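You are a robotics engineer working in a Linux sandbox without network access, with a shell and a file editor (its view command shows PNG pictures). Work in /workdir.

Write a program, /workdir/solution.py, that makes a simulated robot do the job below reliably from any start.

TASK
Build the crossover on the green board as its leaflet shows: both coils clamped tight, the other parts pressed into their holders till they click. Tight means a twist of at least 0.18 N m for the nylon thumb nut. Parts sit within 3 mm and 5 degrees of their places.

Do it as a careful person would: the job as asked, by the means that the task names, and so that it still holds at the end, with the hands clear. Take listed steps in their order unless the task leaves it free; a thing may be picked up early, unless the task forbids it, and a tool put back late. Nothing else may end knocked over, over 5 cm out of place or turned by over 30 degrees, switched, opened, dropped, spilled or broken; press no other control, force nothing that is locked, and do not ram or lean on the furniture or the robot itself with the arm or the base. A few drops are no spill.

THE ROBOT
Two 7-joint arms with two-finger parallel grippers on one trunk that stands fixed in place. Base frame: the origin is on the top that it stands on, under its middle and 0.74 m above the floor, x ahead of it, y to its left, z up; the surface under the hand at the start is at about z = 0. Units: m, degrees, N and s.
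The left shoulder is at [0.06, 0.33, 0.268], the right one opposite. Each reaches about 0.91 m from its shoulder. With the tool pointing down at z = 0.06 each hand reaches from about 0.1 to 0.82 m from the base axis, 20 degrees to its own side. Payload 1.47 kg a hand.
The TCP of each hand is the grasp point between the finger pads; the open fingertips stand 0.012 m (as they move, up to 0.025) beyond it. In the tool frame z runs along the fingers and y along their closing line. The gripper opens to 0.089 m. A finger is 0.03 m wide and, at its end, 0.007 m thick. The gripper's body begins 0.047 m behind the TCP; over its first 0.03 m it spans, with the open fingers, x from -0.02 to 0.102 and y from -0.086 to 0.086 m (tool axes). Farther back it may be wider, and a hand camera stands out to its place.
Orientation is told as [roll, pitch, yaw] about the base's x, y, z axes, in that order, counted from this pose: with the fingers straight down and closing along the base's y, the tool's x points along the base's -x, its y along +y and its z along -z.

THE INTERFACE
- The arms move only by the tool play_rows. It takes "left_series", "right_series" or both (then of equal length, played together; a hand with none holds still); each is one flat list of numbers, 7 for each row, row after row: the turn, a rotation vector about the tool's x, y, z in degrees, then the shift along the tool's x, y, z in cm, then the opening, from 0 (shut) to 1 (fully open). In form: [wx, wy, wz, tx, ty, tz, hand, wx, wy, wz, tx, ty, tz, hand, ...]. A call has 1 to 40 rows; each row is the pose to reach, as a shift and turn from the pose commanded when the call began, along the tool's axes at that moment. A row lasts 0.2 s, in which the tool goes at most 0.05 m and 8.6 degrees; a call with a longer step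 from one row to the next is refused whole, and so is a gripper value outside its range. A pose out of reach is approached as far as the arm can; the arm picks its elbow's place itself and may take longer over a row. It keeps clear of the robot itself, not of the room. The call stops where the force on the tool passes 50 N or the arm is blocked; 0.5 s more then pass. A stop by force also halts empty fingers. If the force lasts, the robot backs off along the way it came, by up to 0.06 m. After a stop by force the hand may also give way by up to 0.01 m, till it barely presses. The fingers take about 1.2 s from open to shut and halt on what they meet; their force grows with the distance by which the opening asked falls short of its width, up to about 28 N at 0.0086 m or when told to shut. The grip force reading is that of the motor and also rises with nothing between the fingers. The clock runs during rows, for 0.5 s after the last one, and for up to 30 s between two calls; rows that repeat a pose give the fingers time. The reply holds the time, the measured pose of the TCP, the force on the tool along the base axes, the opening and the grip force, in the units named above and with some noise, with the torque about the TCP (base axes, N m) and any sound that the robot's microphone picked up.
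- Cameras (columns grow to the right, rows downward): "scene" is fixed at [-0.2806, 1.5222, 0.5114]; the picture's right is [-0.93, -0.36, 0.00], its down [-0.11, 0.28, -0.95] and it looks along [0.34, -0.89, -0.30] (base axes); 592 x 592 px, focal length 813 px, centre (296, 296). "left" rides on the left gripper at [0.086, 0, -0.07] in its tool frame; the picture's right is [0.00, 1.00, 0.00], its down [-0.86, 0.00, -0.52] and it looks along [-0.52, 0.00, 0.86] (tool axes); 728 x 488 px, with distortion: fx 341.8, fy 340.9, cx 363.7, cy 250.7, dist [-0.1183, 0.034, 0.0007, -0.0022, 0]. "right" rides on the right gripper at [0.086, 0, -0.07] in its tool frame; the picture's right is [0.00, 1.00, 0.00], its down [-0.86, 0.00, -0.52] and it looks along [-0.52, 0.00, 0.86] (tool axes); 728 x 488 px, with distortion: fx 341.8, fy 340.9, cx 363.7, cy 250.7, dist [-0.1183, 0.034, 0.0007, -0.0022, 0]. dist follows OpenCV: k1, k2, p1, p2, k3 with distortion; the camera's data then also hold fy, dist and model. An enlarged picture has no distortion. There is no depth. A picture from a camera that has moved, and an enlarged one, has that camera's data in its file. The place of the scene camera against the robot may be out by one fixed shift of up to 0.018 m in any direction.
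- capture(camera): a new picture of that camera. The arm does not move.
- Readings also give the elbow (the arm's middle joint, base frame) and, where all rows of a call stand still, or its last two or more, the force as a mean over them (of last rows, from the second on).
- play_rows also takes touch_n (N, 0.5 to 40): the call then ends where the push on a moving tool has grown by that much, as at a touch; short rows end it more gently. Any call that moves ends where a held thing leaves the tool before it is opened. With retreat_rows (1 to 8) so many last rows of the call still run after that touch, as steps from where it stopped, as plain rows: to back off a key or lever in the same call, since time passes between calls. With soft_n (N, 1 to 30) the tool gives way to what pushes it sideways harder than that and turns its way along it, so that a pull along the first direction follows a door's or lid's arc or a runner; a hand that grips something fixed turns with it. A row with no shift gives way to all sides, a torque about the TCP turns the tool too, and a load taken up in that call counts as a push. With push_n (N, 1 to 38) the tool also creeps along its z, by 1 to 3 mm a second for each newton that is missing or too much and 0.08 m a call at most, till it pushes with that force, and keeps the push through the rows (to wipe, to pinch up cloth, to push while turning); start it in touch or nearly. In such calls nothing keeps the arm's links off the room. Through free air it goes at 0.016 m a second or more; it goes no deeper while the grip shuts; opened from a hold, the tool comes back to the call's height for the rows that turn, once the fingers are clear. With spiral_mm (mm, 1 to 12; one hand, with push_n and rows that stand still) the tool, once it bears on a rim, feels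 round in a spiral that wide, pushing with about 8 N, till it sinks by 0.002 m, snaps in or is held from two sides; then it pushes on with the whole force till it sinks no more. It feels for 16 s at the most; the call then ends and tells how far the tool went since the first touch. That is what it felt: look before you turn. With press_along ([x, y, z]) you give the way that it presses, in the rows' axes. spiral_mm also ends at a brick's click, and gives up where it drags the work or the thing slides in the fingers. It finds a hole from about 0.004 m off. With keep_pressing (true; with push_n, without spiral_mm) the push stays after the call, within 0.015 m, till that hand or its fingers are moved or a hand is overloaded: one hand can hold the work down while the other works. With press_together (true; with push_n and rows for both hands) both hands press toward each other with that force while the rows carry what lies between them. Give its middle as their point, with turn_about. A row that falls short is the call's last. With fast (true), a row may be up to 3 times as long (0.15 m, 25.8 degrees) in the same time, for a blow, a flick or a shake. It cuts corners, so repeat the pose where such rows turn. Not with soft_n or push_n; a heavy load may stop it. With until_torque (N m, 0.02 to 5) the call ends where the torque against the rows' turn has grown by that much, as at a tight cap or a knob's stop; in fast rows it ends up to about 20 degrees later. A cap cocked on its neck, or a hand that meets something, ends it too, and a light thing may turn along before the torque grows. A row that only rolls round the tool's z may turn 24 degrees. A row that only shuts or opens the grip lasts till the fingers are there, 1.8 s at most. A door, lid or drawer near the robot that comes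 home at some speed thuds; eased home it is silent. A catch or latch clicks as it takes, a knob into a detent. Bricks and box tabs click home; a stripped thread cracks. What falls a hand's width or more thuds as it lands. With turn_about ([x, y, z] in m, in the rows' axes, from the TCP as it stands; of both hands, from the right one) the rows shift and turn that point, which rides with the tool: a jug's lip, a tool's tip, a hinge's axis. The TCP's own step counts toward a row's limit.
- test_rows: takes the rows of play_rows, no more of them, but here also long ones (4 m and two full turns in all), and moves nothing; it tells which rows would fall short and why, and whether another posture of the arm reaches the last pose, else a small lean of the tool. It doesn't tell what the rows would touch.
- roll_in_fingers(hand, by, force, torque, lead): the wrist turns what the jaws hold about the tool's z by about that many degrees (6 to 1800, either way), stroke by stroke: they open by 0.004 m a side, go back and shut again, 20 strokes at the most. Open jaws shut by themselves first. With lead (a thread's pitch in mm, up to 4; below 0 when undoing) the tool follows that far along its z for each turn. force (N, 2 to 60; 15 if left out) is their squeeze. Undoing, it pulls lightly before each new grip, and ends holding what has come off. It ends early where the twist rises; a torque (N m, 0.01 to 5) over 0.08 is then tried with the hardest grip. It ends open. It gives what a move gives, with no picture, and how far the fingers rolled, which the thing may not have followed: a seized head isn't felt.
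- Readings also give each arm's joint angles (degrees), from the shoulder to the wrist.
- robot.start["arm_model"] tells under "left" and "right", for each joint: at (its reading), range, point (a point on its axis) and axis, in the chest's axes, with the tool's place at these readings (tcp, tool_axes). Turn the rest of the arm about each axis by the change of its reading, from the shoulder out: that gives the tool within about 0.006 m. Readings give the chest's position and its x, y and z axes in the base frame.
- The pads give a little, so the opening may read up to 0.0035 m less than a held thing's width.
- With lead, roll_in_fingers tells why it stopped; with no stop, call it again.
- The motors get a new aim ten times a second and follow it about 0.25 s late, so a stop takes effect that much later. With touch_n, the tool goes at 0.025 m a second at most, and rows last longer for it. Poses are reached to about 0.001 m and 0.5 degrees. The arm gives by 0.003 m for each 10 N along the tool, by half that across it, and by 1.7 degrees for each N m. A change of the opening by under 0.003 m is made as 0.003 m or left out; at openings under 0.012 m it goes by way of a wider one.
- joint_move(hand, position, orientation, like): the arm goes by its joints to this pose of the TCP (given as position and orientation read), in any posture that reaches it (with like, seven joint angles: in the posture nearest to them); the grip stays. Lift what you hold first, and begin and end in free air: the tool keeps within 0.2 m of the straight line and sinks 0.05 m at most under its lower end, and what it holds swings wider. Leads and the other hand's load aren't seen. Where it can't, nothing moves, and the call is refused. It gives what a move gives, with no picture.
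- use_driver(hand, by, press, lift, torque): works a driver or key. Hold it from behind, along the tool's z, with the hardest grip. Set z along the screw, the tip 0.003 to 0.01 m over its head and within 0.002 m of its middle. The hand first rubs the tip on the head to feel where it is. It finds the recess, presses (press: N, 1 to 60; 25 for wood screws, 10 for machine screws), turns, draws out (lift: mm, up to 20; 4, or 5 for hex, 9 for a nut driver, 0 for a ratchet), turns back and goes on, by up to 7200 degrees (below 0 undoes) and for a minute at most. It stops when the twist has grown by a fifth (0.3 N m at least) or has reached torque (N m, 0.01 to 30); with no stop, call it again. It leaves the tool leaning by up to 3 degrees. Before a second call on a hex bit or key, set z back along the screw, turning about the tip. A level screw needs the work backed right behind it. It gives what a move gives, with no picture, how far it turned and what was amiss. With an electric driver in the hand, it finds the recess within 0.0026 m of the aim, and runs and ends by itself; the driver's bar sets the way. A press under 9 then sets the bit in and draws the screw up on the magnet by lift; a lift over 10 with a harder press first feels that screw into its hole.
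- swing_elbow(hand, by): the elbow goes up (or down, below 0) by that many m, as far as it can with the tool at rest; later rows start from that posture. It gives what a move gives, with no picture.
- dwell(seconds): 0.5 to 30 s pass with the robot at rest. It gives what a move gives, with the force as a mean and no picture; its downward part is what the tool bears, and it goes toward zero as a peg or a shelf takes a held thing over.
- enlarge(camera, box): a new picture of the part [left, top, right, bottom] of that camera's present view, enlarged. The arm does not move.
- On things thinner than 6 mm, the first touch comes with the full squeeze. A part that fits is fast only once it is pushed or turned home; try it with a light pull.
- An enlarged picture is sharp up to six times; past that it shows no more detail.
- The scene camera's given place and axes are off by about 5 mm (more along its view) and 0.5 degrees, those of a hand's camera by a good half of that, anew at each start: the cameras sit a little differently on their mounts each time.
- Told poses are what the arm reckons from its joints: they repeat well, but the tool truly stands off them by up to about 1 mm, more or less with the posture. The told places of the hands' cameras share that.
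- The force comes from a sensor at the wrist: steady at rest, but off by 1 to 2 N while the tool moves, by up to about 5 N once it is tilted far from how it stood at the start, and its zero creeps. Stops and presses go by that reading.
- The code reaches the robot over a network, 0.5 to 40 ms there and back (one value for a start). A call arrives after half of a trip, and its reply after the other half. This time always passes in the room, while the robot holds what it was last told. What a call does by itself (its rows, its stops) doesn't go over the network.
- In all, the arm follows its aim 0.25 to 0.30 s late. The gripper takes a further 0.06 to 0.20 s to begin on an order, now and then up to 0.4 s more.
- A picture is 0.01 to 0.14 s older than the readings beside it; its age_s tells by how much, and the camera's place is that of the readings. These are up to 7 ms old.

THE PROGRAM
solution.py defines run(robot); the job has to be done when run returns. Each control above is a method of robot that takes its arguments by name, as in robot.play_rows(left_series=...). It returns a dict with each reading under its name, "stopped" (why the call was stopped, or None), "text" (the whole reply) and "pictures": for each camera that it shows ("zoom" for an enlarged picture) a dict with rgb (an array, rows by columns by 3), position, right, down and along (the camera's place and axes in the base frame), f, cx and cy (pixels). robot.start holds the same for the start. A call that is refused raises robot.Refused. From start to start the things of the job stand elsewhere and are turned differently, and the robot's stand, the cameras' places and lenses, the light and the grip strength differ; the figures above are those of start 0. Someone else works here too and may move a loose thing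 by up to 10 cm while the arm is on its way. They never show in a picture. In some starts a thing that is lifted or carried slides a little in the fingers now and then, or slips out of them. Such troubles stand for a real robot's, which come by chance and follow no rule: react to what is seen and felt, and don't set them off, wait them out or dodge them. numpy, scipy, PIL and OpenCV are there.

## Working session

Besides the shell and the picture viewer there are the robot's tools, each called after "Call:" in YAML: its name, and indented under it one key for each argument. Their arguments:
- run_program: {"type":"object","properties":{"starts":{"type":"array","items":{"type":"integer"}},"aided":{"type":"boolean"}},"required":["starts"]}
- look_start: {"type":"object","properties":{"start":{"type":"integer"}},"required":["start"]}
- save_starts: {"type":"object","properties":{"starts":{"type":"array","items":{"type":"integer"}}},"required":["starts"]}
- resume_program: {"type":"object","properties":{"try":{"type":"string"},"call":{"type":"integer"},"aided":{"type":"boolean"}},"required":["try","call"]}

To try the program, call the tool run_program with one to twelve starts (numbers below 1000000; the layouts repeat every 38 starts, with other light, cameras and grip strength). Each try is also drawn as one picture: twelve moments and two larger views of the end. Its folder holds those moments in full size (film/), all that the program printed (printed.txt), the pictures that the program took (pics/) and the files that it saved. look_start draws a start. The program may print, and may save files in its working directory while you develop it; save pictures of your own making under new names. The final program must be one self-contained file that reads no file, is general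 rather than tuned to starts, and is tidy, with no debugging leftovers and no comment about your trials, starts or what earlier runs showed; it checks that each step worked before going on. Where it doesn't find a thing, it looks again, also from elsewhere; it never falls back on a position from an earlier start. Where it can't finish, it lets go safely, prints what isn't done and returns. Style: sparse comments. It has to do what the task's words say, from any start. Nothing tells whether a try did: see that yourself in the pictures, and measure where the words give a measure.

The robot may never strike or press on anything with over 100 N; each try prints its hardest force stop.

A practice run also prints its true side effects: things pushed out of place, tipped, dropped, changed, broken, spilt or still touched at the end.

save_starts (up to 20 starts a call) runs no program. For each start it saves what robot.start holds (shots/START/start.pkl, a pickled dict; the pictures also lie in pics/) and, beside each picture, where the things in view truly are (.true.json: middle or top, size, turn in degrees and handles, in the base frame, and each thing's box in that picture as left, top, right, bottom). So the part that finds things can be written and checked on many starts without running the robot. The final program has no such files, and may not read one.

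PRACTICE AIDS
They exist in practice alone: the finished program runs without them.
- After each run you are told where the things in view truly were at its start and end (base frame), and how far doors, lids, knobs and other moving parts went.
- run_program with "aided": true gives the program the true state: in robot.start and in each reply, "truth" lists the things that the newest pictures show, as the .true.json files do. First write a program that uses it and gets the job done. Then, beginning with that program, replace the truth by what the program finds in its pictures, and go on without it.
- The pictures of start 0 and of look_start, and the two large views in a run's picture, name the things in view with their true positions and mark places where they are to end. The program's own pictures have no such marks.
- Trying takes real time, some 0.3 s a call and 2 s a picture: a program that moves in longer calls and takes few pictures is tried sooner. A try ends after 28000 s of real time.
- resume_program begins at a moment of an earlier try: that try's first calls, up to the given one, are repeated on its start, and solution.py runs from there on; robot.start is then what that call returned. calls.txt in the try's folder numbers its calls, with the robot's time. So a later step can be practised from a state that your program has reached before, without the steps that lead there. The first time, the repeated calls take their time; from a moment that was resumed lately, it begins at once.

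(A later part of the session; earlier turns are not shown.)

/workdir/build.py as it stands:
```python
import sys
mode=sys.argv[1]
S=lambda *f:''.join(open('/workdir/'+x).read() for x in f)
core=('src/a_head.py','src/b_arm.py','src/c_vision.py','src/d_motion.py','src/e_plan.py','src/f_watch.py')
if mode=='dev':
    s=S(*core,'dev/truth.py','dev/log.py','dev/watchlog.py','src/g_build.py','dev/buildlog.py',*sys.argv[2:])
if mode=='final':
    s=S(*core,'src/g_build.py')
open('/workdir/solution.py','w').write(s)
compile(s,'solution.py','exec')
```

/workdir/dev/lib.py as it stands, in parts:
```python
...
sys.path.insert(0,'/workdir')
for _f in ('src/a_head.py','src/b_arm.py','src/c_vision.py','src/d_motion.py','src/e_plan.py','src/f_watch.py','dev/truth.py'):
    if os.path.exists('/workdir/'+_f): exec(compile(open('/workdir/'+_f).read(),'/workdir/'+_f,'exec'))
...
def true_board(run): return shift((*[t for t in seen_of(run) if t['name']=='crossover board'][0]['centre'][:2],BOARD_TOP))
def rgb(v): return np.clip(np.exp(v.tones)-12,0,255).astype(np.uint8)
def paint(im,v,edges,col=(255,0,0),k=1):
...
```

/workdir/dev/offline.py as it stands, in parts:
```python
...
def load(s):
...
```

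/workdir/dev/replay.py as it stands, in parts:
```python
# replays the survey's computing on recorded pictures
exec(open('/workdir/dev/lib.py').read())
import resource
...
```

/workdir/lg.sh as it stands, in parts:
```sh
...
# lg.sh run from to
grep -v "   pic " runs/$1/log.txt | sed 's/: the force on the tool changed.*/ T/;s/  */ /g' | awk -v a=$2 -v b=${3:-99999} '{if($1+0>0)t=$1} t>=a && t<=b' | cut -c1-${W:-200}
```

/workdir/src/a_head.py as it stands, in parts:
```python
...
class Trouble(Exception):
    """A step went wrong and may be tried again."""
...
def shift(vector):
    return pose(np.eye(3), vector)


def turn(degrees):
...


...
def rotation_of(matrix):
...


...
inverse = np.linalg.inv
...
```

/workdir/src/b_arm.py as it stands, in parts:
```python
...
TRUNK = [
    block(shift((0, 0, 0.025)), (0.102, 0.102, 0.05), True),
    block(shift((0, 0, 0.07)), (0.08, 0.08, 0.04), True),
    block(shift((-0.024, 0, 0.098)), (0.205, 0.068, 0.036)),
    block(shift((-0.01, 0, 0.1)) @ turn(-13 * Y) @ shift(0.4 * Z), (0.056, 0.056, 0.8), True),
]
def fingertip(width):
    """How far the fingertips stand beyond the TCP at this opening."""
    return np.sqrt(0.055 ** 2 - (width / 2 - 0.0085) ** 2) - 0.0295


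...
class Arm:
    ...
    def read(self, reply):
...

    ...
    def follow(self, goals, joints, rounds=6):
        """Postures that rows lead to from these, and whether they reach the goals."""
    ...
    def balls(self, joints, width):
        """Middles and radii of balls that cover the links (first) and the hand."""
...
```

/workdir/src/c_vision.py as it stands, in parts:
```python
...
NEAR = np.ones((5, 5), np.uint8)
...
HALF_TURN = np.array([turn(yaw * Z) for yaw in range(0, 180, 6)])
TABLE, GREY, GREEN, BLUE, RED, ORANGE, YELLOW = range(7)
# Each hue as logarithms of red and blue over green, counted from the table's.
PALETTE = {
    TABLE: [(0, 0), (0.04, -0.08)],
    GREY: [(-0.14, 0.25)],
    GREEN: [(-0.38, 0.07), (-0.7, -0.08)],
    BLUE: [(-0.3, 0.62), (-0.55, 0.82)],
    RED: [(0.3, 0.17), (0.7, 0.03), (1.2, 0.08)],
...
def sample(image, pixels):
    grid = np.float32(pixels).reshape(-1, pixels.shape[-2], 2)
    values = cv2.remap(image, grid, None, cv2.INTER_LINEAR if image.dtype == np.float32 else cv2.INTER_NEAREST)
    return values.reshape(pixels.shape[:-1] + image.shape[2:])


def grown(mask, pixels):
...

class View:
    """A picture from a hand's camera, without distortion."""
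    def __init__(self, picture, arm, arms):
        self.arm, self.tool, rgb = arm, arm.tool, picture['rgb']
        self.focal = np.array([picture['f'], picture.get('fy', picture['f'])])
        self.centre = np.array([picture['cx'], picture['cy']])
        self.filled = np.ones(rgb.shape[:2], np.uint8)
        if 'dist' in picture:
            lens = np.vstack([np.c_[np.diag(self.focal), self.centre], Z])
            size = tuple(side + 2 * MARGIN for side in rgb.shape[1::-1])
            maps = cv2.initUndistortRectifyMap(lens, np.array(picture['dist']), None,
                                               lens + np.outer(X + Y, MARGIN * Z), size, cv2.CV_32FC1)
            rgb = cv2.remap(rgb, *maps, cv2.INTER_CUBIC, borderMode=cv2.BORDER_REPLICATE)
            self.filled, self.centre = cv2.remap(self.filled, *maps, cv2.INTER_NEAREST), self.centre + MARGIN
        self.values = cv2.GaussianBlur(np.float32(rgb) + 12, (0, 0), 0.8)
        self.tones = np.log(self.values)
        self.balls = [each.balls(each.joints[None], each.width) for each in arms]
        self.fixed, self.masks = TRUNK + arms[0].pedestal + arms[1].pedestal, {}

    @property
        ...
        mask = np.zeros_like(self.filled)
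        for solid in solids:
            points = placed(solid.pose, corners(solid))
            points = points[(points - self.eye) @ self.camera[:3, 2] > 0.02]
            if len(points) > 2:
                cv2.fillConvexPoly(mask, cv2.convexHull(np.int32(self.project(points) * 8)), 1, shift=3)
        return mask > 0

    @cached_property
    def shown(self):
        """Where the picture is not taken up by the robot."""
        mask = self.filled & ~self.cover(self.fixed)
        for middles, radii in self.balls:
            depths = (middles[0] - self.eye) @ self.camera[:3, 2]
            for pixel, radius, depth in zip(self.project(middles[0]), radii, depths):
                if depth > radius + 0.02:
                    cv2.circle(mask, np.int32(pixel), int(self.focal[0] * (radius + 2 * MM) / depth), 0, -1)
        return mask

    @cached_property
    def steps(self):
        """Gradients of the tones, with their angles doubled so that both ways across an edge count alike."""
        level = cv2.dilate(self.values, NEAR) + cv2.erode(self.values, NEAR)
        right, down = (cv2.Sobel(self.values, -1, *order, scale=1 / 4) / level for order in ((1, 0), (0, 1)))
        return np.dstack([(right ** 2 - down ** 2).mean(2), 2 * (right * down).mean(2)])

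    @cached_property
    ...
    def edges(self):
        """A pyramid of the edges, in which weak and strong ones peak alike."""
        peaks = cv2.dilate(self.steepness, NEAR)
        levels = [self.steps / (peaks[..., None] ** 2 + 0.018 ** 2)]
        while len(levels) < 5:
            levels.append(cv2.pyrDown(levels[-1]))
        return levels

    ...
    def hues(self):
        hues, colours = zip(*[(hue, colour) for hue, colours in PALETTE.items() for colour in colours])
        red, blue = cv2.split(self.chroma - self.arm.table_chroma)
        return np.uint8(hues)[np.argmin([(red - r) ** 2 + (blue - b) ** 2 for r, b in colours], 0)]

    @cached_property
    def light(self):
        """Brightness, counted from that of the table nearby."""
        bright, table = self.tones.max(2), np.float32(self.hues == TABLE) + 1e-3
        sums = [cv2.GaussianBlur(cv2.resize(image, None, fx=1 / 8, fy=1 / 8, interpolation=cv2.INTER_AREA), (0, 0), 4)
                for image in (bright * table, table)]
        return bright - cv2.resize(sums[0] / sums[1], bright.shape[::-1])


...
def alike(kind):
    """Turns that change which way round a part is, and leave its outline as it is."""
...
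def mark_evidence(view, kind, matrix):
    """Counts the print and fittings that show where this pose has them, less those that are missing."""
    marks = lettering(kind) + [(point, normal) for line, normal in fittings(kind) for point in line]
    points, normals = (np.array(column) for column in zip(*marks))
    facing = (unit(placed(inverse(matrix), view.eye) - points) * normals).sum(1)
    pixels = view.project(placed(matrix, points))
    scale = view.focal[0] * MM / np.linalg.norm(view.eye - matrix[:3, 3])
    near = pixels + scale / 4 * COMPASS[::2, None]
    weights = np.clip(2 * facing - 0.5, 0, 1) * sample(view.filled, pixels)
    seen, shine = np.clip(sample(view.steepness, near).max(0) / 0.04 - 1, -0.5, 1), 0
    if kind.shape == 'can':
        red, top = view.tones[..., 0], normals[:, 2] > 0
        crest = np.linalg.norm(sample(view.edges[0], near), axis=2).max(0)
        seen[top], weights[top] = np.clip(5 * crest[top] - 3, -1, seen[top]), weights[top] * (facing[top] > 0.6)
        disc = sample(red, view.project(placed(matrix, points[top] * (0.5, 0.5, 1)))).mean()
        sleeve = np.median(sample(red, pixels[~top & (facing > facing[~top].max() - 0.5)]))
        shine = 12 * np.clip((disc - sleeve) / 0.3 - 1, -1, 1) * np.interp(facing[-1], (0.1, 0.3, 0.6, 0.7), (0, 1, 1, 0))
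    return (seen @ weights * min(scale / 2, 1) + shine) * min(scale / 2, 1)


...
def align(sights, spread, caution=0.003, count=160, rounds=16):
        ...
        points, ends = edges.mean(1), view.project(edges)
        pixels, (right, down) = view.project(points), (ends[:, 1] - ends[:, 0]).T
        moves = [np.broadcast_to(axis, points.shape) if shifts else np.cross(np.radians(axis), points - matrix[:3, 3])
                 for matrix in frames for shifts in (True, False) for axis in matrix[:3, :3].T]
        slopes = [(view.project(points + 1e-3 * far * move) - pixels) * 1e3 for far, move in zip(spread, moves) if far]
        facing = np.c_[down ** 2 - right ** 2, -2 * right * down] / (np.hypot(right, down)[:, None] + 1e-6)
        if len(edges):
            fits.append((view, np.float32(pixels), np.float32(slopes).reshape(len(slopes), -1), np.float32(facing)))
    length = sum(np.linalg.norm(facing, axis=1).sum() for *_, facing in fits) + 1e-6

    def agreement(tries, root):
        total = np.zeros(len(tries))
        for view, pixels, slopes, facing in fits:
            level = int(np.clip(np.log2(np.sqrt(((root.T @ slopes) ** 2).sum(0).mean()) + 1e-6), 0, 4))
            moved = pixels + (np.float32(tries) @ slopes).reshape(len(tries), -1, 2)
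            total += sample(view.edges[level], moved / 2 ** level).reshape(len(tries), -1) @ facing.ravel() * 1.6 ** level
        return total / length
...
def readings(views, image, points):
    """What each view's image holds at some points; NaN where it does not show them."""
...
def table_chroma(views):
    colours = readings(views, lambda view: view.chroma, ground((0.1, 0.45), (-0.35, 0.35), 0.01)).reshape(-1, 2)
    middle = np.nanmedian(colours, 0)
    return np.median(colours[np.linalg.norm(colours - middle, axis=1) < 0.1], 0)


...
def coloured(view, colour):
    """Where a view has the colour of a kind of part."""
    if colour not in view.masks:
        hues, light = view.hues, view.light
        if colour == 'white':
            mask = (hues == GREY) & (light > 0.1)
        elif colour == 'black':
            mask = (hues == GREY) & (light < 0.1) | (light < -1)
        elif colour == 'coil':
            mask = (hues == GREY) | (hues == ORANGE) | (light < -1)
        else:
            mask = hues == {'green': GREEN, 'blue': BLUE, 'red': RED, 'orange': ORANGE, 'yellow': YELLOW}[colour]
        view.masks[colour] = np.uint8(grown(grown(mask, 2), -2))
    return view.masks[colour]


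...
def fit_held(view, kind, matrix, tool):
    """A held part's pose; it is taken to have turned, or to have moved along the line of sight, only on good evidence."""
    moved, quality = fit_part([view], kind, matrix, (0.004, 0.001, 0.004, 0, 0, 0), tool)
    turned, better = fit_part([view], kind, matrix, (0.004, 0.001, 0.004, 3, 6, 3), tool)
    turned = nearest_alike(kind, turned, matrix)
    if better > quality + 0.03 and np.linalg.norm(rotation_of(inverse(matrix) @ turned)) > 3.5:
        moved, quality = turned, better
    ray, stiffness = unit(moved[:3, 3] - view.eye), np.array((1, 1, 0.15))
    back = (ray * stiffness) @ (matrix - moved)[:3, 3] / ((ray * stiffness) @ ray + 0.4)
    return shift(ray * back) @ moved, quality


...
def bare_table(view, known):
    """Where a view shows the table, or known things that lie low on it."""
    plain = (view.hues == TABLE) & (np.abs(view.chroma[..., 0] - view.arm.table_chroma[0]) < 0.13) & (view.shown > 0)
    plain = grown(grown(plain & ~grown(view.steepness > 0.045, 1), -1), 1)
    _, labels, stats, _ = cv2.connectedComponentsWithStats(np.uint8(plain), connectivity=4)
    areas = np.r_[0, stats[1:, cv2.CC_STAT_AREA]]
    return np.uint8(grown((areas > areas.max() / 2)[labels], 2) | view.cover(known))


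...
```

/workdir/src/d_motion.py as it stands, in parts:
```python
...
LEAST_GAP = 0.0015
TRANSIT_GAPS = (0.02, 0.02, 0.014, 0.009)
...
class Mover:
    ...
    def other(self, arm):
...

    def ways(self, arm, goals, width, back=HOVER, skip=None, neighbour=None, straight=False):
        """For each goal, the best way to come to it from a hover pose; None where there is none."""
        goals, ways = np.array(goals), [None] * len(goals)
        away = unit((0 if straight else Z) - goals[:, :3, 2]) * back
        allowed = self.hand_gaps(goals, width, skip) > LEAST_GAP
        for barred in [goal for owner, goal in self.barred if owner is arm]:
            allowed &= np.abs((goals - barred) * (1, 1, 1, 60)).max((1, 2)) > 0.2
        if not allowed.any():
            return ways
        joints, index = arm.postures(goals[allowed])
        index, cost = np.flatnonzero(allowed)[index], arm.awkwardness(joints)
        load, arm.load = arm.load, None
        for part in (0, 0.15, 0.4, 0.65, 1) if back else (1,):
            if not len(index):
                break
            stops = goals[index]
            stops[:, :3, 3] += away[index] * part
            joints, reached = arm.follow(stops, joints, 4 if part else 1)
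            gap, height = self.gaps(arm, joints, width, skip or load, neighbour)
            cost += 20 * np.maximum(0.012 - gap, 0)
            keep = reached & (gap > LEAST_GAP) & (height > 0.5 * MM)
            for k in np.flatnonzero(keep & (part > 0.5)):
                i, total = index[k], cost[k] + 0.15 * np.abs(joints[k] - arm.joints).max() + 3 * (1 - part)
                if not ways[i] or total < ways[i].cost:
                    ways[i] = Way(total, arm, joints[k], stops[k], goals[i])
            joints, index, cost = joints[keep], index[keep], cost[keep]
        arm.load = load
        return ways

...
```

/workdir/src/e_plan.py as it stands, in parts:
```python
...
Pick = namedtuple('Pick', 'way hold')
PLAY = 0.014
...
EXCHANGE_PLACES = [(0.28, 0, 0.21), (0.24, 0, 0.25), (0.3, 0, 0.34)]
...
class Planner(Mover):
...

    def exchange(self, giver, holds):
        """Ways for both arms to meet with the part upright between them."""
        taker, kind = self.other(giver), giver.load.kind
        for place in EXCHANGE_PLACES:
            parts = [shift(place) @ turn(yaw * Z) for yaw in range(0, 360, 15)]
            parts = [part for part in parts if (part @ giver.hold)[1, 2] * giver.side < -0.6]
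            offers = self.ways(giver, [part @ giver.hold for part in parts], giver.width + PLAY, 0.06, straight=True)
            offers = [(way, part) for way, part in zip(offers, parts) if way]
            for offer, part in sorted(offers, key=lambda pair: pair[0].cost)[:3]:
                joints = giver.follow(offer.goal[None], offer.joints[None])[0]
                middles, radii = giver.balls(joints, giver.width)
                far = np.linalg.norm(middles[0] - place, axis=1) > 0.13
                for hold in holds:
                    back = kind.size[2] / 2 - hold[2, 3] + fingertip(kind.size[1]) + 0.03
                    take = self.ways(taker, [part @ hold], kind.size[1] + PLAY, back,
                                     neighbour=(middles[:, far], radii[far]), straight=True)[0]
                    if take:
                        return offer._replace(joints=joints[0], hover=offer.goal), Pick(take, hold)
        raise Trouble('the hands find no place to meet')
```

```bash
cd /workdir && python3 - <<'EOF'
p='src/c_vision.py'; s=open(p).read()
def rep(a,b,n=1):
    global s
    assert s.count(a)>=1,a
    s=s.replace(a,b)
rep("""cv2.INTER_LINEAR if image.dtype == np.float32 else cv2.INTER_NEAREST)""","""cv2.INTER_NEAREST if image.dtype == np.uint8 else cv2.INTER_LINEAR)""")
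rep("""        self.values = cv2.GaussianBlur(np.float32(rgb) + 12, (0, 0), 0.8)
        self.tones = np.log(self.values)
""","""        self.rgb, self.masks = rgb, {}
""")
rep("""        self.fixed, self.masks = TRUNK + arms[0].pedestal + arms[1].pedestal, {}
""","""        self.fixed = TRUNK + arms[0].pedestal + arms[1].pedestal
""")
rep("""    @cached_property
    def steps(self):
        \"\"\"Gradients of the tones, with their angles doubled so that both ways across an edge count alike.\"\"\"
        level = cv2.dilate(self.values, NEAR) + cv2.erode(self.values, NEAR)
        right, down = (cv2.Sobel(self.values, -1, *order, scale=1 / 4) / level for order in ((1, 0), (0, 1)))
        return np.dstack([(right ** 2 - down ** 2).mean(2), 2 * (right * down).mean(2)])

    @cached_property
    def steepness(self):
        return np.sqrt(cv2.magnitude(self.steps[..., 0], self.steps[..., 1]))
""","""    def values(self, channels=slice(3)):
        return cv2.GaussianBlur(np.float32(self.rgb[..., channels]) + 12, (0, 0), 0.8)

    def chroma(self):
        tones = np.log(self.values())
        return tones[..., ::2] - tones[..., 1:2]

    def steps(self):
        \"\"\"Gradients of the tones, with their angles doubled so that both ways across an edge count alike.\"\"\"
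        steps = np.zeros((2, *self.filled.shape), np.float32)
        for values in map(self.values, range(3)):
            level = cv2.dilate(values, NEAR) + cv2.erode(values, NEAR)
            right, down = (cv2.Sobel(values, -1, *order, scale=1 / 4) / level for order in ((1, 0), (0, 1)))
            steps += right ** 2 - down ** 2, 2 * right * down
        return steps / 3

    @cached_property
    def steepness(self):
        return np.sqrt(cv2.magnitude(*self.steps()))
""")
rep("""        levels = [self.steps / (peaks[..., None] ** 2 + 0.018 ** 2)]
""","""        levels = [np.int16(np.dstack(FULL_EDGE * self.steps() / (peaks ** 2 + 0.018 ** 2)))]
""")
rep("""    @cached_property
    def chroma(self):
        return self.tones[..., ::2] - self.tones[..., 1:2]

""","")
rep("""        hues, colours = zip(*[(hue, colour) for hue, colours in PALETTE.items() for colour in colours])
        red, blue = cv2.split(self.chroma - self.arm.table_chroma)
        return np.uint8(hues)[np.argmin([(red - r) ** 2 + (blue - b) ** 2 for r, b in colours], 0)]
""","""        red, blue = cv2.split(self.chroma() - self.arm.table_chroma)
        hues, least = np.zeros_like(self.filled), np.inf
        for hue, colours in PALETTE.items():
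            misfit = np.min([(red - r) ** 2 + (blue - b) ** 2 for r, b in colours], 0)
            hues[misfit < least], least = hue, np.minimum(misfit, least)
        return hues
""")
rep("""    def light(self):
        \"\"\"Brightness, counted from that of the table nearby.\"\"\"
        bright, table = self.tones.max(2), np.float32(self.hues == TABLE) + 1e-3
""","""    def shades(self):
        \"\"\"Brightness, against that of the table nearby.\"\"\"
        bright, table = np.log(self.values().max(2)), np.float32(self.hues == TABLE) + 1e-3
""")
rep("""        return bright - cv2.resize(sums[0] / sums[1], bright.shape[::-1])
""","""        return np.uint8(np.digitize(bright - cv2.resize(sums[0] / sums[1], bright.shape[::-1]), (-1, 0.1)))
""")
rep("""TABLE, GREY, GREEN, BLUE, RED, ORANGE, YELLOW = range(7)
""","""FULL_EDGE = 16000
DARK, DIM, BRIGHT = range(3)
TABLE, GREY, GREEN, BLUE, RED, ORANGE, YELLOW = range(7)
""")
rep("red, top = view.tones[..., 0], normals[:, 2] > 0","red, top = np.log(view.values(0)), normals[:, 2] > 0")
rep("crest = np.linalg.norm(sample(view.edges[0], near), axis=2).max(0)","crest = np.linalg.norm(sample(view.edges[0], near) / FULL_EDGE, axis=2).max(0)")
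rep("    length = sum(np.linalg.norm(facing, axis=1).sum() for *_, facing in fits) + 1e-6","    length = FULL_EDGE * sum(np.linalg.norm(facing, axis=1).sum() for *_, facing in fits) + 1e-6")
rep("colours = readings(views, lambda view: view.chroma, ground","colours = readings(views, View.chroma, ground")
rep("""        hues, light = view.hues, view.light
        if colour == 'white':
            mask = (hues == GREY) & (light > 0.1)
        elif colour == 'black':
            mask = (hues == GREY) & (light < 0.1) | (light < -1)
        elif colour == 'coil':
            mask = (hues == GREY) | (hues == ORANGE) | (light < -1)
""","""        hues, shades = view.hues, view.shades
        if colour == 'white':
            mask = (hues == GREY) & (shades == BRIGHT)
        elif colour == 'black':
            mask = (hues == GREY) & (shades == DIM) | (shades == DARK)
        elif colour == 'coil':
            mask = (hues == GREY) | (hues == ORANGE) | (shades == DARK)
""")
rep("        view.masks[colour] = np.uint8(grown(grown(mask, 2), -2))","        view.masks = {colour: np.uint8(grown(grown(mask, 2), -2))}")
rep("np.abs(view.chroma[..., 0] - view.arm.table_chroma[0])","np.abs(view.chroma()[..., 0] - view.arm.table_chroma[0])")
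open(p,'w').write(s)
p='dev/lib.py'; s=open(p).read()
rep("def rgb(v): return np.clip(np.exp(v.tones)-12,0,255).astype(np.uint8)","def rgb(v): return v.rgb.copy()")
open(p,'w').write(s)
EOF
grep -n "tones\|\.light\|\.steps\|\.chroma" src/*.py; python3 dev/replay.py 026_start18 026_start21
```

```text
src/c_vision.py:95:        tones = np.log(self.values())
src/c_vision.py:96:        return tones[..., ::2] - tones[..., 1:2]
src/c_vision.py:99:        """Gradients of the tones, with their angles doubled so that both ways across an edge count alike."""
src/c_vision.py:109:        return np.sqrt(cv2.magnitude(*self.steps()))
src/c_vision.py:115:        levels = [np.int16(np.dstack(FULL_EDGE * self.steps() / (peaks ** 2 + 0.018 ** 2)))]
src/c_vision.py:122:        red, blue = cv2.split(self.chroma() - self.arm.table_chroma)
src/c_vision.py:344:    colours = readings(views, View.chroma, ground((0.1, 0.45), (-0.35, 0.35), 0.01)).reshape(-1, 2)
src/c_vision.py:499:    plain = (view.hues == TABLE) & (np.abs(view.chroma()[..., 0] - view.arm.table_chroma[0]) < 0.13) & (view.shown > 0)
base 84
026_start18 cpu 37 rss 267 [300.616 -78.981] 0.9/inf 0.1/inf 0.5/inf 0.1/inf 0.5/31 0.3/14 1.2/11 0.5/5 0.1/20 0.7/14 0.5/0 0.5/2
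026_start21 cpu 31 rss 267 [299.769 -80.238] 0.3/inf 0.5/inf 0.3/inf 0.6/inf 0.7/36 1.0/21 0.6/7 0.5/6 1.1/20 0.7/13 0.9/5 0.9/10
```

```bash
cd /workdir && grep -n "STEP R1" -A48 runs/026_start18/log.txt | sed 's/: the force on the tool changed.*/ T/;s/  */ /g' | cut -c1-190
```

```text
135:STEP R1 white resistor cpu 83
136- 544.7 joint r [295.1 111.3 106.9] F [ 0.1 0.2 -0.2] w38.0 g0 [59, 15, 3, 120, -1, 46, -56] 
137- 546.3 play_ r [295.1 110.5 107.2] F [ 0.5 0.5 -0.5] w74.0 g0 
138- pic 28 sight
139- accept white resistor merit 0.95 sure 53 err [-0.1 -0.5 0. ] dz0 dy0 tilt 90/90 
140- 548.4 play_ r [295.6 108.9 107.2] F [ 0. 0.4 -0.5] w74.0 g0 
141- 552.7 play_ r {'touch_n': 5} [295.7 109.6 22.7] F [-0.3 0.3 -0.3] w74.0 g0 
142- 554.7 play_ r [295.6 109.5 22.8] F [0. 0.4 0.2] w60.0 g28 
143- 556.1 play_ r [295.3 108.6 106.8] F [ 0. 0.1 -0.9] w60.0 g27 
144- 559.0 joint r [243.3 9.9 229.6] F [ 0.7 0.2 -1.5] w60.0 g27 [34, 12, 1, 115, 43, 100, 6] 
145- 560.5 joint r [291.5 -11.2 203.7] F [ 0.1 0. -1.1] w60.0 g27 [17, 21, 0, 128, 66, 104, 29] 
146- 562.5 play_ l [240.1 540.5 400. ] F [ 0.2 0.4 -0.2] w28.0 g0 
147- 565.8 joint l [279.9 -0.1 274.6] F [0.1 0.1 0. ] w28.0 g0 [56, -15, 0, 125, 0, 70, -79] 
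148- pic 29 offer
149- pic 30 offer
150- held q0.58 slid [ 0.1 -0.4 -0.2] rot [-2.8 -2.7 -2.1] 
151- held q0.37 slid [ 1.9 -0.5 1.3] rot [0. 0. 0.] 
152- offer white resistor err [-1. 0.6 1.1] dz3 dy4 tilt 3/0 sure 56
153- 568.1 play_ l [279.3 -3.2 274.7] F [0.5 0.2 0. ] w28.0 g0 
154- 570.6 play_ l {'touch_n': 4} [279.4 -0.7 234.3] F [ 0.3 0.3 -0.1] w28.0 g0 
155- 572.2 play_ l [279.5 -1.3 234.7] F [ 0.8 -0.1 -0.2] w14.8 g28 
156- 573.6 play_ r [291. -11.5 203.1] F [ 0.4 0. -0.9] w74.0 g0 
157- 574.9 play_ r [333.3 -53.6 202.9] F [ 0.2 -0.2 -0.6] w74.0 g0 
158- 577.9 joint r [ 239.7 -540.1 400.7] F [ 0. 0.5 -0.5] w74.0 g0 [-50, -36, 0, 121, 0, 96, -59] 
159- 583.3 joint l [291.9 -89.4 139.8] F [ 0.1 0. -0.3] w14.0 g28 [61, 8, 0, 123, 0, 49, 152] 
160- pic 31 seat
161- held q0.45 slid [-0.6 0.3 -1.6] rot [0. 0. 0.] 
162- inhand white resistor err [ 1.4 1.3 -3.1] dz3 dy3 tilt 0/3 BIGERR board [0.9 1.4]
163-PRINT R1: the white resistor has slid in the fingers
164- pic 32 held
165- held q0.45 slid [-0. 0. -0.2] rot [0. 0. 0.] 
166- inhand white resistor err [ 1.4 1.3 -3.2] dz3 dy3 tilt 0/3 BIGERR board [0. 0.]
167- 586.5 joint l [461.9 133.5 180.2] F [ 0.1 0.3 -0.1] w14.0 g28 [31, -4, -4, 131, -3, 49, 144] 
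168- 588.5 joint l [429.6 149.9 117.1] F [ 0.3 0.2 -0.3] w14.0 g28 [30, -1, -4, 139, 0, 43, 146] 
169- 589.8 play_ l [430. 150. 62.9] F [ 0.3 0. -0.4] w14.0 g28 
170- 592.8 play_ l {'touch_n': 3} [430.3 149.6 36.6] F [0.1 0.5 0.5] w14.0 g28 stopped in row 11 (left hand) T
171- 594.2 play_ l [430.3 149.6 36.5] F [ 0.4 0.1 -0.5] w28.0 g0 
172- 595.6 play_ l [428.7 150.6 117.1] F [ 0.4 0.1 -0.2] w28.0 g0 
173- 596.9 joint l [431.1 149.3 120.1] F [ 0.3 -0.2 -0.2] w28.0 g0 [30, -2, -4, 138, 0, 43, 146] 
174- 597.9 play_ l [431.1 149.4 120. ] F [ 0.3 0.3 -0.3] w28.0 g0 
175- pic 33 sight
176- accept white resistor merit 0.98 sure 6 err [ 0.3 0.8 -0.5] dz0 dy0 tilt 0/0 
177- 600.0 play_ l [430.3 150. 120.1] F [ 0.4 0. -0.1] w28.0 g0 
178- 604.4 play_ l {'touch_n': 5} [429.9 150. 34.2] F [ 0.1 0.2 -0.6] w28.0 g0 
179- 606.1 play_ l [430.2 149.7 35.5] F [ 0.5 0.1 -0.2] w14.0 g28 
180- 607.5 play_ l [429.7 149.8 119.9] F [ 0.1 0.4 -0.6] w14.0 g28 
181- 610.1 joint l [345.5 -17.4 171.5] F [ 0.4 0.2 -0.6] w14.0 g28 [42, 0, 10, 127, -4, 53, 152] 
182- 611.5 joint l [292.8 -86.9 140.4] F [ 0.3 -0.1 -0.7] w14.0 g28 [60, 8, 1, 123, 0, 49, 151] 
183- pic 34 seat
```

```bash
cd /workdir && for s in 18 21 23 25; do echo == $s;  grep -E "push_n|touch_n': 4" runs/026_start$s/log.txt | sed 's/: the force on the tool changed.*/ T/;s/  */ /g' | grep push_n | cut -c1-210; done | head -70
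```

```text
== 18
 618.5 play_ l {'push_n': 12} [293.1 -87.2 57.7] F [-1.7 2.4 13.8] w14.0 g28 
 620.6 play_ l {'push_n': 26} [292.7 -87.2 56.4] F [-4.8 7. 27.7] w14.0 g28 heard: snap
 682.1 play_ l {'push_n': 12} [248.9 -87.5 57.2] F [-0.7 1.1 12. ] w12.0 g28 
 684.1 play_ l {'push_n': 26} [248.4 -87.3 56.4] F [-4.1 7.1 28.9] w12.0 g28 heard: snap
 741.4 play_ l {'push_n': 12} [236.2 11.1 65.2] F [-2.6 4.1 13.2] w14.0 g27 
 743.9 play_ l {'push_n': 26, 'spiral_mm': 4} [235.4 11.3 60.5] F [ 0.3 -1.1 0.1] w14.0 g28 the left tool went since the first touch: [-0.0006, 0.0003, -0.0046] | heard: snap | stopped in row 3 (left hand): it 
 806.6 play_ l {'push_n': 12} [ 243.8 -166. 61.8] F [-1. 1.8 12.6] w14.4 g27 
 808.7 play_ l {'push_n': 26} [ 243.3 -166.3 60.6] F [-2.9 7.7 27.8] w14.4 g28 heard: snap
 931.4 play_ l {'push_n': 12} [274.6 -1.1 57.5] F [-0.7 2.6 11.9] w22.0 g27 
 933.5 play_ l {'push_n': 26} [274.7 -0.5 56.4] F [-3.6 8.2 28.1] w22.0 g28 heard: snap
 996.3 play_ l {'push_n': 12} [ 288.4 -164.4 62.4] F [-0.9 1.9 13.4] w16.0 g28 
 998.4 play_ l {'push_n': 26} [ 288.5 -164.5 61.2] F [-4.3 8.3 29.8] w16.0 g28 heard: snap
1063.4 play_ l {'push_n': 12} [345.9 -68.2 79.3] F [-1.1 1.8 11.8] w30.0 g28 
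1065.4 play_ l {'push_n': 26} [346. -68.4 71.2] F [-3.1 2.5 23.6] w30.0 g28 heard: snap
1169.2 play_ r {'push_n': 12} [ 345.7 -115.3 73.4] F [-1.8 -1.7 12.3] w22.0 g28 
1171.3 play_ r {'push_n': 26} [ 345.5 -115.2 64.8] F [-1.7 -2. 23. ] w22.0 g28 heard: snap
== 21
 598.3 play_ r {'push_n': 12} [292.6 -87.6 57.7] F [-1.8 -1.1 11.1] w14.0 g28 
 600.4 play_ r {'push_n': 26} [292.6 -87.7 56.8] F [-5.5 -6.6 28.6] w14.0 g28 heard: snap
 693.2 play_ l {'push_n': 12} [248.3 -89.1 55.7] F [-1. 2.2 13.1] w12.1 g27 
 695.2 play_ l {'push_n': 26} [247.9 -88.7 54.9] F [-2.8 6.4 26.9] w12.1 g28 heard: snap
 757.5 play_ l {'push_n': 12} [236.3 7.9 59.3] F [-1.4 2.2 12.8] w14.0 g28 
 759.5 play_ l {'push_n': 26} [235.9 8.3 58.1] F [-3.7 5.5 28.8] w14.0 g28 heard: snap
 817.4 play_ l {'push_n': 12} [ 243.4 -168.4 60.1] F [-0.4 1.1 12.2] w14.0 g28 
 819.4 play_ l {'push_n': 26} [ 243.2 -168.2 58.8] F [-2.7 8. 28.3] w14.0 g28 heard: snap
 920.5 play_ l {'push_n': 12} [273.3 -1.3 56.8] F [-0.5 3.4 12.2] w21.8 g28 
 922.6 play_ l {'push_n': 26} [273.7 -1.1 55.7] F [-4.1 8.2 27.8] w21.8 g28 heard: snap
 999.3 play_ r {'push_n': 12} [ 287.9 -164.6 63.4] F [-4.7 0.8 12.7] w16.0 g28 heard: snap
1059.1 play_ r {'push_n': 12} [345.9 -67.4 78.3] F [-1.8 -1. 11.3] w30.0 g28 
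1061.1 play_ r {'push_n': 26} [345.9 -67.3 70.3] F [-4.3 -2.5 24.2] w30.0 g28 heard: snap
1155.0 play_ l {'push_n': 12} [ 345. -116.9 74.4] F [-2.6 3.3 12.7] w21.8 g28 
1157.1 play_ l {'push_n': 26} [ 344.8 -117.4 65.3] F [-2.4 2.1 22.6] w21.8 g28 heard: snap
== 23
 658.8 play_ r {'push_n': 12} [ 292.1 -137.7 58.1] F [-2.6 -1.2 12.2] w14.0 g28 
 660.8 play_ r {'push_n': 26} [ 291.8 -138. 57. ] F [-7.2 -4.4 28. ] w14.0 g28 heard: snap
 743.6 play_ r {'push_n': 12} [ 248.3 -138.1 62.5] F [-2.6 -2.1 11.9] w12.0 g28 
 745.9 play_ r {'push_n': 26, 'spiral_mm': 4} [ 247.3 -137.9 57.7] F [ 0.6 0.8 -0.1] w12.0 g28 the right tool went since the first touch: [-0.0007, -0.0001, -0.0049] | heard: snap | stopped in row 3 (right hand
 797.2 play_ r {'push_n': 12} [235.8 -41.4 57.3] F [-3.3 -3.4 14.6] w14.0 g27 heard: snap
 878.5 play_ r {'push_n': 12} [ 243.7 -218.6 58.1] F [-1.8 -0.7 12.6] w14.0 g28 heard: snap
 937.4 play_ r {'push_n': 12} [274. -52. 57.8] F [-1.1 -2.6 11.4] w22.0 g28 
 939.4 play_ r {'push_n': 26} [273.7 -52.3 56.6] F [-6. -6.7 28.3] w22.0 g28 heard: snap
1054.2 play_ l {'push_n': 12} [ 289.9 -214.8 60.9] F [-1.6 1.9 12.6] w16.0 g28 
1056.2 play_ l {'push_n': 26} [ 289.4 -214.5 59.8] F [-4.9 7.9 28.3] w16.0 g28 heard: snap
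1112.3 play_ l {'push_n': 12} [ 346.6 -118. 79.2] F [-2.4 3.9 12.4] w30.0 g28 
1114.4 play_ l {'push_n': 26} [ 346.3 -118.6 71.5] F [-2.6 5. 24. ] w30.0 g28 heard: snap
1171.2 play_ l {'push_n': 12} [ 346.4 -166.6 74.2] F [-2. 3.4 12.4] w22.0 g28 
1173.2 play_ l {'push_n': 26} [ 346.2 -166.8 63.5] F [-1.1 2.4 22.1] w22.0 g28 heard: snap
== 25
 623.6 play_ r {'push_n': 12} [ 292.3 -138. 56.7] F [-1.2 -1. 12.2] w14.0 g28 
 625.6 play_ r {'push_n': 26} [ 291.8 -138.3 55.6] F [-6.8 -2.3 27.3] w14.0 g28 heard: snap
 674.4 play_ l {'push_n': 12} [ 248.1 -138.5 56.9] F [-1.5 4.8 13.6] w12.0 g28 
 676.4 play_ l {'push_n': 26} [ 247.9 -138.2 55.6] F [-5. 10.9 29.1] w12.0 g28 heard: snap
 736.8 play_ l {'push_n': 12} [235.9 -41.4 59.5] F [-0.4 1.1 12.8] w14.0 g28 
 738.9 play_ l {'push_n': 26} [236. -41.3 58.5] F [-4.3 6. 28.8] w14.0 g28 heard: snap
 826.0 play_ r {'push_n': 12} [ 244.2 -217.8 60.1] F [-4.2 -1.4 14.7] w14.0 g28 
 828.0 play_ r {'push_n': 26} [ 243.7 -218.2 59.4] F [-8.5 -3.8 27. ] w14.0 g28 heard: snap
 880.9 play_ l {'push_n': 12} [274. -50.7 56.2] F [-2.2 4.8 12.7] w22.0 g28 heard: snap
 968.9 play_ l {'push_n': 12} [ 288.3 -215.4 61.5] F [-1.1 1.3 11.7] w16.0 g28 
 970.9 play_ l {'push_n': 26} [ 288. -215.3 60.3] F [-3.4 7.1 27.4] w16.0 g28 heard: snap
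1030.2 play_ l {'push_n': 12} [ 345.8 -118.3 78.4] F [-2.2 3.5 12.4] w30.0 g28 
1032.2 play_ l {'push_n': 26} [ 345.5 -118.7 71. ] F [-2.5 4. 23.8] w30.0 g27 heard: snap
1087.2 play_ l {'push_n': 12} [ 345.6 -166.1 73.9] F [-2.4 1.6 11.6] w22.0 g28 
1089.3 play_ l {'push_n': 26} [ 345.4 -166. 63.1] F [-1.9 0.6 20.8] w22.0 g28 heard: snap
```

```bash
cd /workdir && cat dev/truth.py; for s in 025_start13 025_start14 026_start18 026_start21 026_start23 026_start25; do grep -A3 "held q" runs/$s/log.txt | grep -E "held q|offer |inhand" | grep -v "pic " | awk '/held/{h=h" | "$0;next}{ if (h !~ /^( \|[^|]*rot \[0\. 0\. 0\.\][^|]*)+$/ || $0 !~ /dz[01] /) print "'$s'", $0, h; h=""}' | sed 's/  */ /g' | cut -c1-250; done
```

```text
def kind_of(t):
    for k in {s.kind for s in STEPS}:
        if np.allclose(k.size, t['size'], atol=1e-4) and t['name'].split()[-1] in ('coil', 'nut', 'resistor', 'plug', 'capacitor'):
            return k


def pose_of(t):
    P = shift(t['centre']) @ turn(t['yaw'] * Z)
    if kind_of(t).shape == 'disc' and not 20 < t['tilt'] < 160:
        return P
    return P @ turn(t['tilt'] * X)


def leaflet_of(t):
    return shift((*t['centre'][:2], 0)) @ turn((t['yaw'] + 90) * Z) @ shift(-0.0965 * X)

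025_start13 offer plug err [-0.2 -0.1 -0.2] dz4 dy4 tilt 4/0 sure 30 | held q0.74 slid [-1.2 0.1 0.5] rot [-0.2 -3.5 -0.2] | held q0.65 slid [ 0.7 0.4 -0.2] rot [0. 0. 0.] 
025_start13 inhand plug err [-0.6 0. 0. ] dz2 dy0 tilt 4/4 board [-0.3 0.8] | held q0.63 slid [-0. -0.6 -0.1] rot [3.4 2. 0.4] 
025_start13 inhand red capacitor err [-0.3 -0. -0.4] dz2 dy2 tilt 90/92 board [0. 0.] | held q0.56 slid [0.9 0.2 0.8] rot [0. 0. 0.] 
025_start13 inhand blue capacitor err [-0.4 0.9 0.3] dz180 dy0 tilt 90/90 board [0. 0.] | held q0.51 slid [-0. -0.1 0.2] rot [0. 0. 0.] 
025_start14 offer green resistor err [-0.9 -0.9 -0.1] dz0 dy0 tilt 0/0 sure 50 | held q0.70 slid [-1.1 -0.8 1.2] rot [0. 0. 0.] | held q0.63 slid [-0.2 0.1 -0.6] rot [-0. 0.7 -3.7] 
025_start14 offer blue capacitor err [-1.5 0.1 1.2] dz3 dy0 tilt 0/3 sure 29 | held q0.45 slid [3.7 0. 1.6] rot [0. 0. 0.] SLID | held q0.41 slid [-0.5 -0.8 2.5] rot [0. 0. 0.] 
026_start18 offer white resistor err [-1. 0.6 1.1] dz3 dy4 tilt 3/0 sure 56 | held q0.58 slid [ 0.1 -0.4 -0.2] rot [-2.8 -2.7 -2.1] | held q0.37 slid [ 1.9 -0.5 1.3] rot [0. 0. 0.] 
026_start18 inhand white resistor err [ 1.4 1.3 -3.1] dz3 dy3 tilt 0/3 BIGERR board [0.9 1.4] | held q0.45 slid [-0.6 0.3 -1.6] rot [0. 0. 0.] 
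026_start18 inhand white resistor err [ 1.4 1.3 -3.2] dz3 dy3 tilt 0/3 BIGERR board [0. 0.] | held q0.45 slid [-0. 0. -0.2] rot [0. 0. 0.] 
026_start18 offer plug err [-0.8 0.8 0.5] dz5 dy4 tilt 4/1 sure 20 | held q0.69 slid [-0.8 0.1 -0.1] rot [-1. -3.4 -1.4] | held q0.59 slid [ 1.9 -0.5 1. ] rot [0. 0. 0.] 
026_start18 inhand plug err [ 0.7 0.3 -1. ] dz3 dy1 tilt 4/4 board [ 0.2 -0.3] | held q0.64 slid [-0.9 -0.5 0.3] rot [2.9 2.6 0.3] 
026_start18 offer plug err [-2. -0. 0.9] dz4 dy4 tilt 4/0 sure 28 | held q0.69 slid [-1. -0.1 0.1] rot [-0.6 -4.1 -0.9] | held q0.56 slid [ 0.8 -0.2 1. ] rot [0. 0. 0.] 
026_start18 inhand plug err [ 0.8 1. -1.5] dz2 dy1 tilt 4/4 board [0.1 0.5] | held q0.70 slid [-0.8 -0.4 0.7] rot [3.3 1.6 0.1] 
026_start18 offer black capacitor err [-1.6 -0.5 0.1] dz0 dy0 tilt 180/180 sure 3 | held q0.48 slid [ 0.8 -0.3 -0.5] rot [0. 0. 0.] | held q0.35 slid [-1.4 -0.1 0.4] rot [-0. 1.3 -6.5] 
026_start23 offer plug err [-1.8 0.5 0.4] dz2 dy2 tilt 0/2 sure 27 | held q0.62 slid [ 0.4 -0. 0.4] rot [0. 0. 0.] | held q0.62 slid [-1.9 -0.4 1.8] rot [0. 0. 0.] 
026_start23 inhand plug err [ 0.3 -0.6 -1.1] dz2 dy2 tilt 0/2 board [0.4 0. ] | held q0.64 slid [-0.2 -0.3 1. ] rot [0. 0. 0.] 
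026_start23 offer yellow capacitor err [ 0.1 1.2 -0.2] dz3 dy3 tilt 0/3 sure 36 | held q0.65 slid [-0.3 -0.2 0.5] rot [0. 0. 0.] | held q0.55 slid [-0.8 1.8 0.8] rot [0. 0. 0.] 
```

```bash
cd /workdir && python3 - <<'EOF'
def edit(p,*pairs):
    s=open(p).read()
    for a,b in pairs:
        assert s.count(a)==1,(s.count(a),a)
        s=s.replace(a,b)
    open(p,'w').write(s)
edit('src/c_vision.py',("(0.004, 0.001, 0.004, 3, 6, 3), tool)","(0.004, 0.001, 0.004, 2, 6, 2), tool)"),
 ("np.linalg.norm(rotation_of(inverse(matrix) @ turned)) > 3.5:","np.linalg.norm(rotation_of(inverse(matrix) @ turned)) > 5:"))
edit('src/d_motion.py',("skip=None, neighbour=None, straight=False):","skip=None, neighbour=None, straight=False, least=LEAST_GAP):"),
 ("keep = reached & (gap > LEAST_GAP)","keep = reached & (gap > least)"))
edit('src/e_plan.py',("""        for place in EXCHANGE_PLACES:
""","""        places = np.add(EXCHANGE_PLACES, np.clip(0.4 * self.board[1, 3], -0.12, 0.12) * Y)
        for least, place in product((TRANSIT_GAPS[0], LEAST_GAP), places):
"""),("""            offers = self.ways(giver, [part @ giver.hold for part in parts], giver.width + PLAY, 0.06, straight=True)
""","""            offers = self.ways(giver, [part @ giver.hold for part in parts], giver.width + PLAY, 0.09, straight=True, least=least)
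"""))
open('/workdir/dev/ed.py','w').write('''def edit(p,*pairs):
    s=open('/workdir/'+p).read()
    for a,b in pairs:
        assert s.count(a)==1,(s.count(a),a)
        s=s.replace(a,b)
    open('/workdir/'+p,'w').write(s)
''')
EOF
(python3 dev/offline.py 0 9 35 22 &  python3 dev/offline.py 11 24 5 2; wait) | cut -c1-220
```

```text
0 24s L1:ls L2:ls L1:ls L2:ls R1:l~0+rxs R2:rxsF IN:r+xsF OUT:l+x+s C3:l+~0++rxsF C4:r+xs C1:l~15+lx+s C2:l~0+lx+s
11 41s L1:l~15ls L2:r+Fs+ L1:rs L2:rs R1:l+~15lxs R2:r+~28++lxs IN:rxs OUT:l~15lxsF C3:r+~45++lxs C4:lxs C1:rxs C2:l+~15+lxs
9 30s L1:ls L2:ls L1:l+s L2:lFs R1:l~0r+x+Fs# R2:r+x+FsF IN:l~0+r+x+Fs OUT:r~15rx+FsF C3:l~0r+x+Fs C4:lx+s+ C1:rxFs C2:l~0rx+Fs
24 20s L1:ls L2:l~15ls L1:ls L2:ls R1:l+Fx++s R2:lx+s IN:r~0rxsF OUT:lx+s C3:l~0lx+s C4:l~15+lx+s C1:lFxs C2:l~15lx+s
35 12s L1:ls+ L2:ls L1:ls L2:ls R1:l~15+r+x+s R2:l~0r+xs IN:r+xsF OUT:l~0lxs C3:lxs+ C4:lxs C1:rxs C2:lxs
5 21s L1:l+s L2:rs L1:rs L2:l+~15ls R1:r+xs R2:r+Fx+s IN:r~0rx+s OUT:l~0lxs C3:rxs C4:lx+s C1:r~0rx+s C2:lxs
22 14s L1:rs L2:rs L1:rs L2:rFs R1:l+xs R2:rxs IN:rx+s OUT:l~0lxsF C3:rx+s C4:r+x+s C1:rx+s C2:l~15lxs
2 13s L1:lFs L2:rs L1:rs L2:rs R1:l+xs R2:l+x+s IN:lx+s OUT:r~28l+xs C3:rx+s C4:r~28rxs C1:r~15rx+s C2:r+x+s
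```

```bash
cd /workdir && python3 - <<'EOF'
from dev.ed import edit
s=open('src/e_plan.py').read()
i=s.index("    def exchange(self")
s=s[:i]+'''    def meetings(self, giver, holds, place, least):
        """Pairs of ways for the giver and the taker to meet at a place with the part upright between them."""
        taker, kind = self.other(giver), giver.load.kind
        parts = [shift(place) @ turn(yaw * Z) for yaw in range(0, 360, 15)]
        parts = [part for part in parts if (part @ giver.hold)[1, 2] * giver.side < -0.6]
        offers = self.ways(giver, [part @ giver.hold for part in parts], giver.width + PLAY, 0.09, straight=True, least=least)
        offers = [(way, part) for way, part in zip(offers, parts) if way]
        for offer, part in sorted(offers, key=lambda pair: pair[0].cost)[:3]:
            joints = giver.follow(offer.goal[None], offer.joints[None])[0]
            middles, radii = giver.balls(joints, giver.width)
            far = np.linalg.norm(middles[0] - place, axis=1) > 0.13
            for hold in holds:
                back = kind.size[2] / 2 - hold[2, 3] + fingertip(kind.size[1]) + 0.03
                take = self.ways(taker, [part @ hold], kind.size[1] + PLAY, back,
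                                 neighbour=(middles[:, far], radii[far]), straight=True)[0]
                if take:
                    yield offer._replace(joints=joints[0], hover=offer.goal), Pick(take, hold)

    def exchange(self, giver, holds):
        places = np.add(EXCHANGE_PLACES, np.clip(0.4 * self.board[1, 3], -0.12, 0.12) * Y)
        for least in (TRANSIT_GAPS[0], LEAST_GAP):
            pairs = [pair for place in places for pair in self.meetings(giver, holds, place, least)]
            if pairs:
                return min(pairs, key=lambda pair: pair[0].cost + pair[1].way.cost)
        raise Trouble('the hands find no place to meet')
'''
open('src/e_plan.py','w').write(s)
EOF
(python3 dev/offline.py 0 9 35 22 &  python3 dev/offline.py 11 24 5 2; wait) | cut -c1-220
```

```text
0 19s L1:ls L2:ls L1:ls L2:ls R1:l~0+rxxxs R2:rxsF IN:r+xxxsF OUT:l+xx+s C3:l+~0+rxxxsF C4:r+xxx+s C1:l~15+lxxs+ C2:l~0+lxxs+
11 36s L1:l~15ls L2:r+Fs+ L1:rs L2:rs R1:l+~15lxxx++s R2:r+~28++lxxx+s IN:rxxx+s OUT:l~15lxxx+sF C3:r+~45++lxxx+s C4:lxxxs C1:rxxxs C2:l++~15+lxs
9 25s L1:ls L2:ls L1:l+s L2:lFs R1:l~0r+xxx+s R2:r+xxx+sF IN:l~0+r+xxxs OUT:r~15rxxxsF C3:l~0r+xxxs C4:lxxxs C1:rxxxs C2:l~0rxxx+s
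24 21s L1:ls L2:l~15ls L1:ls L2:ls R1:l+Fxxxs R2:lx+s IN:r~0rxsF OUT:lxxxs C3:l~0lx+s C4:l~15+lxxs C1:lFxs C2:l~15rxxxs
35 18s L1:ls+ L2:ls L1:ls L2:ls R1:l~15+r+xxxs R2:l~0r+xxx+s IN:r+xxxsF OUT:l~0+lxxs C3:lxxs+ C4:lxxs C1:lxxxs C2:lxxs+
5 23s L1:l+s L2:rs L1:rs L2:l+~15ls R1:r+xxxs R2:r+Fxx+s IN:r~0rxxxs OUT:l~0lxs C3:rxxxs C4:lx+s C1:l+~0lxxxs C2:rxx+s
22 17s L1:rs L2:rs L1:rs L2:rFs R1:l+xxx+s R2:rxxxs IN:rxxs OUT:l~0lxsF C3:rx+s C4:r+xxs+ C1:rx+s C2:l~15lxs
2 16s L1:lFs L2:rs L1:rs L2:rs R1:l+xs R2:l+xxx+s IN:lx+s OUT:r~28l+xs C3:rxxx+s C4:r~28rxs C1:r~15rxxxs C2:lxs
```

```bash
cd /workdir && python3 - <<'EOF'
from dev.ed import edit
edit('src/e_plan.py',("key=lambda pair: pair[0].cost + pair[1].way.cost)","key=lambda pair: pair[0].cost + pair[1].way.cost + 8 * pair[0].goal[2, 3])"))
EOF
(python3 dev/offline.py 0 9 35  &  python3 dev/offline.py 24 5 2; wait) | cut -c1-220; python3 build.py dev; python3 dev/undefined.py
```

```text
0 21s L1:ls L2:ls L1:ls L2:ls R1:l~0+rxs R2:rxsF IN:r+xsF OUT:l+x+s C3:l+~0++rxsF C4:r+xs C1:l~15+lx+s C2:l~0+lx+s
24 24s L1:ls L2:l~15ls L1:ls L2:ls R1:l+Fx++s R2:lx+s IN:r~0rxsF OUT:lx+s C3:r+~0rxs C4:l~15+lx+s C1:lFxs C2:l~15rxs
5 23s L1:l+s L2:rs L1:rs L2:l+~15ls R1:r+xs R2:r+Fx+s IN:r~0rx+s OUT:l~0lxs C3:rxs C4:lx+s C1:l+~0lxs C2:lxs
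9 32s L1:ls L2:ls L1:l+s L2:lFs R1:l~0r+x+Fs# R2:r+x+FsF IN:l~0+r+x+Fs OUT:r~15rx+FsF C3:l~0r+x+Fs C4:lx+s C1:rxFs C2:l~0rx+Fs
2 18s L1:lFs L2:rs L1:rs L2:rs R1:l+xs R2:l+x+s IN:lx+s OUT:r~28l+xs C3:rx+s C4:r~28rxs C1:r~15rx+s C2:r+x+s
35 15s L1:ls+ L2:ls L1:ls L2:ls R1:l~15+r+x+s R2:l~0r+xs IN:r+xsF OUT:l~0lxs C3:lxs+ C4:lxs C1:lx+s C2:lxs
undefined [] []
unused ['leaflet_of']
```

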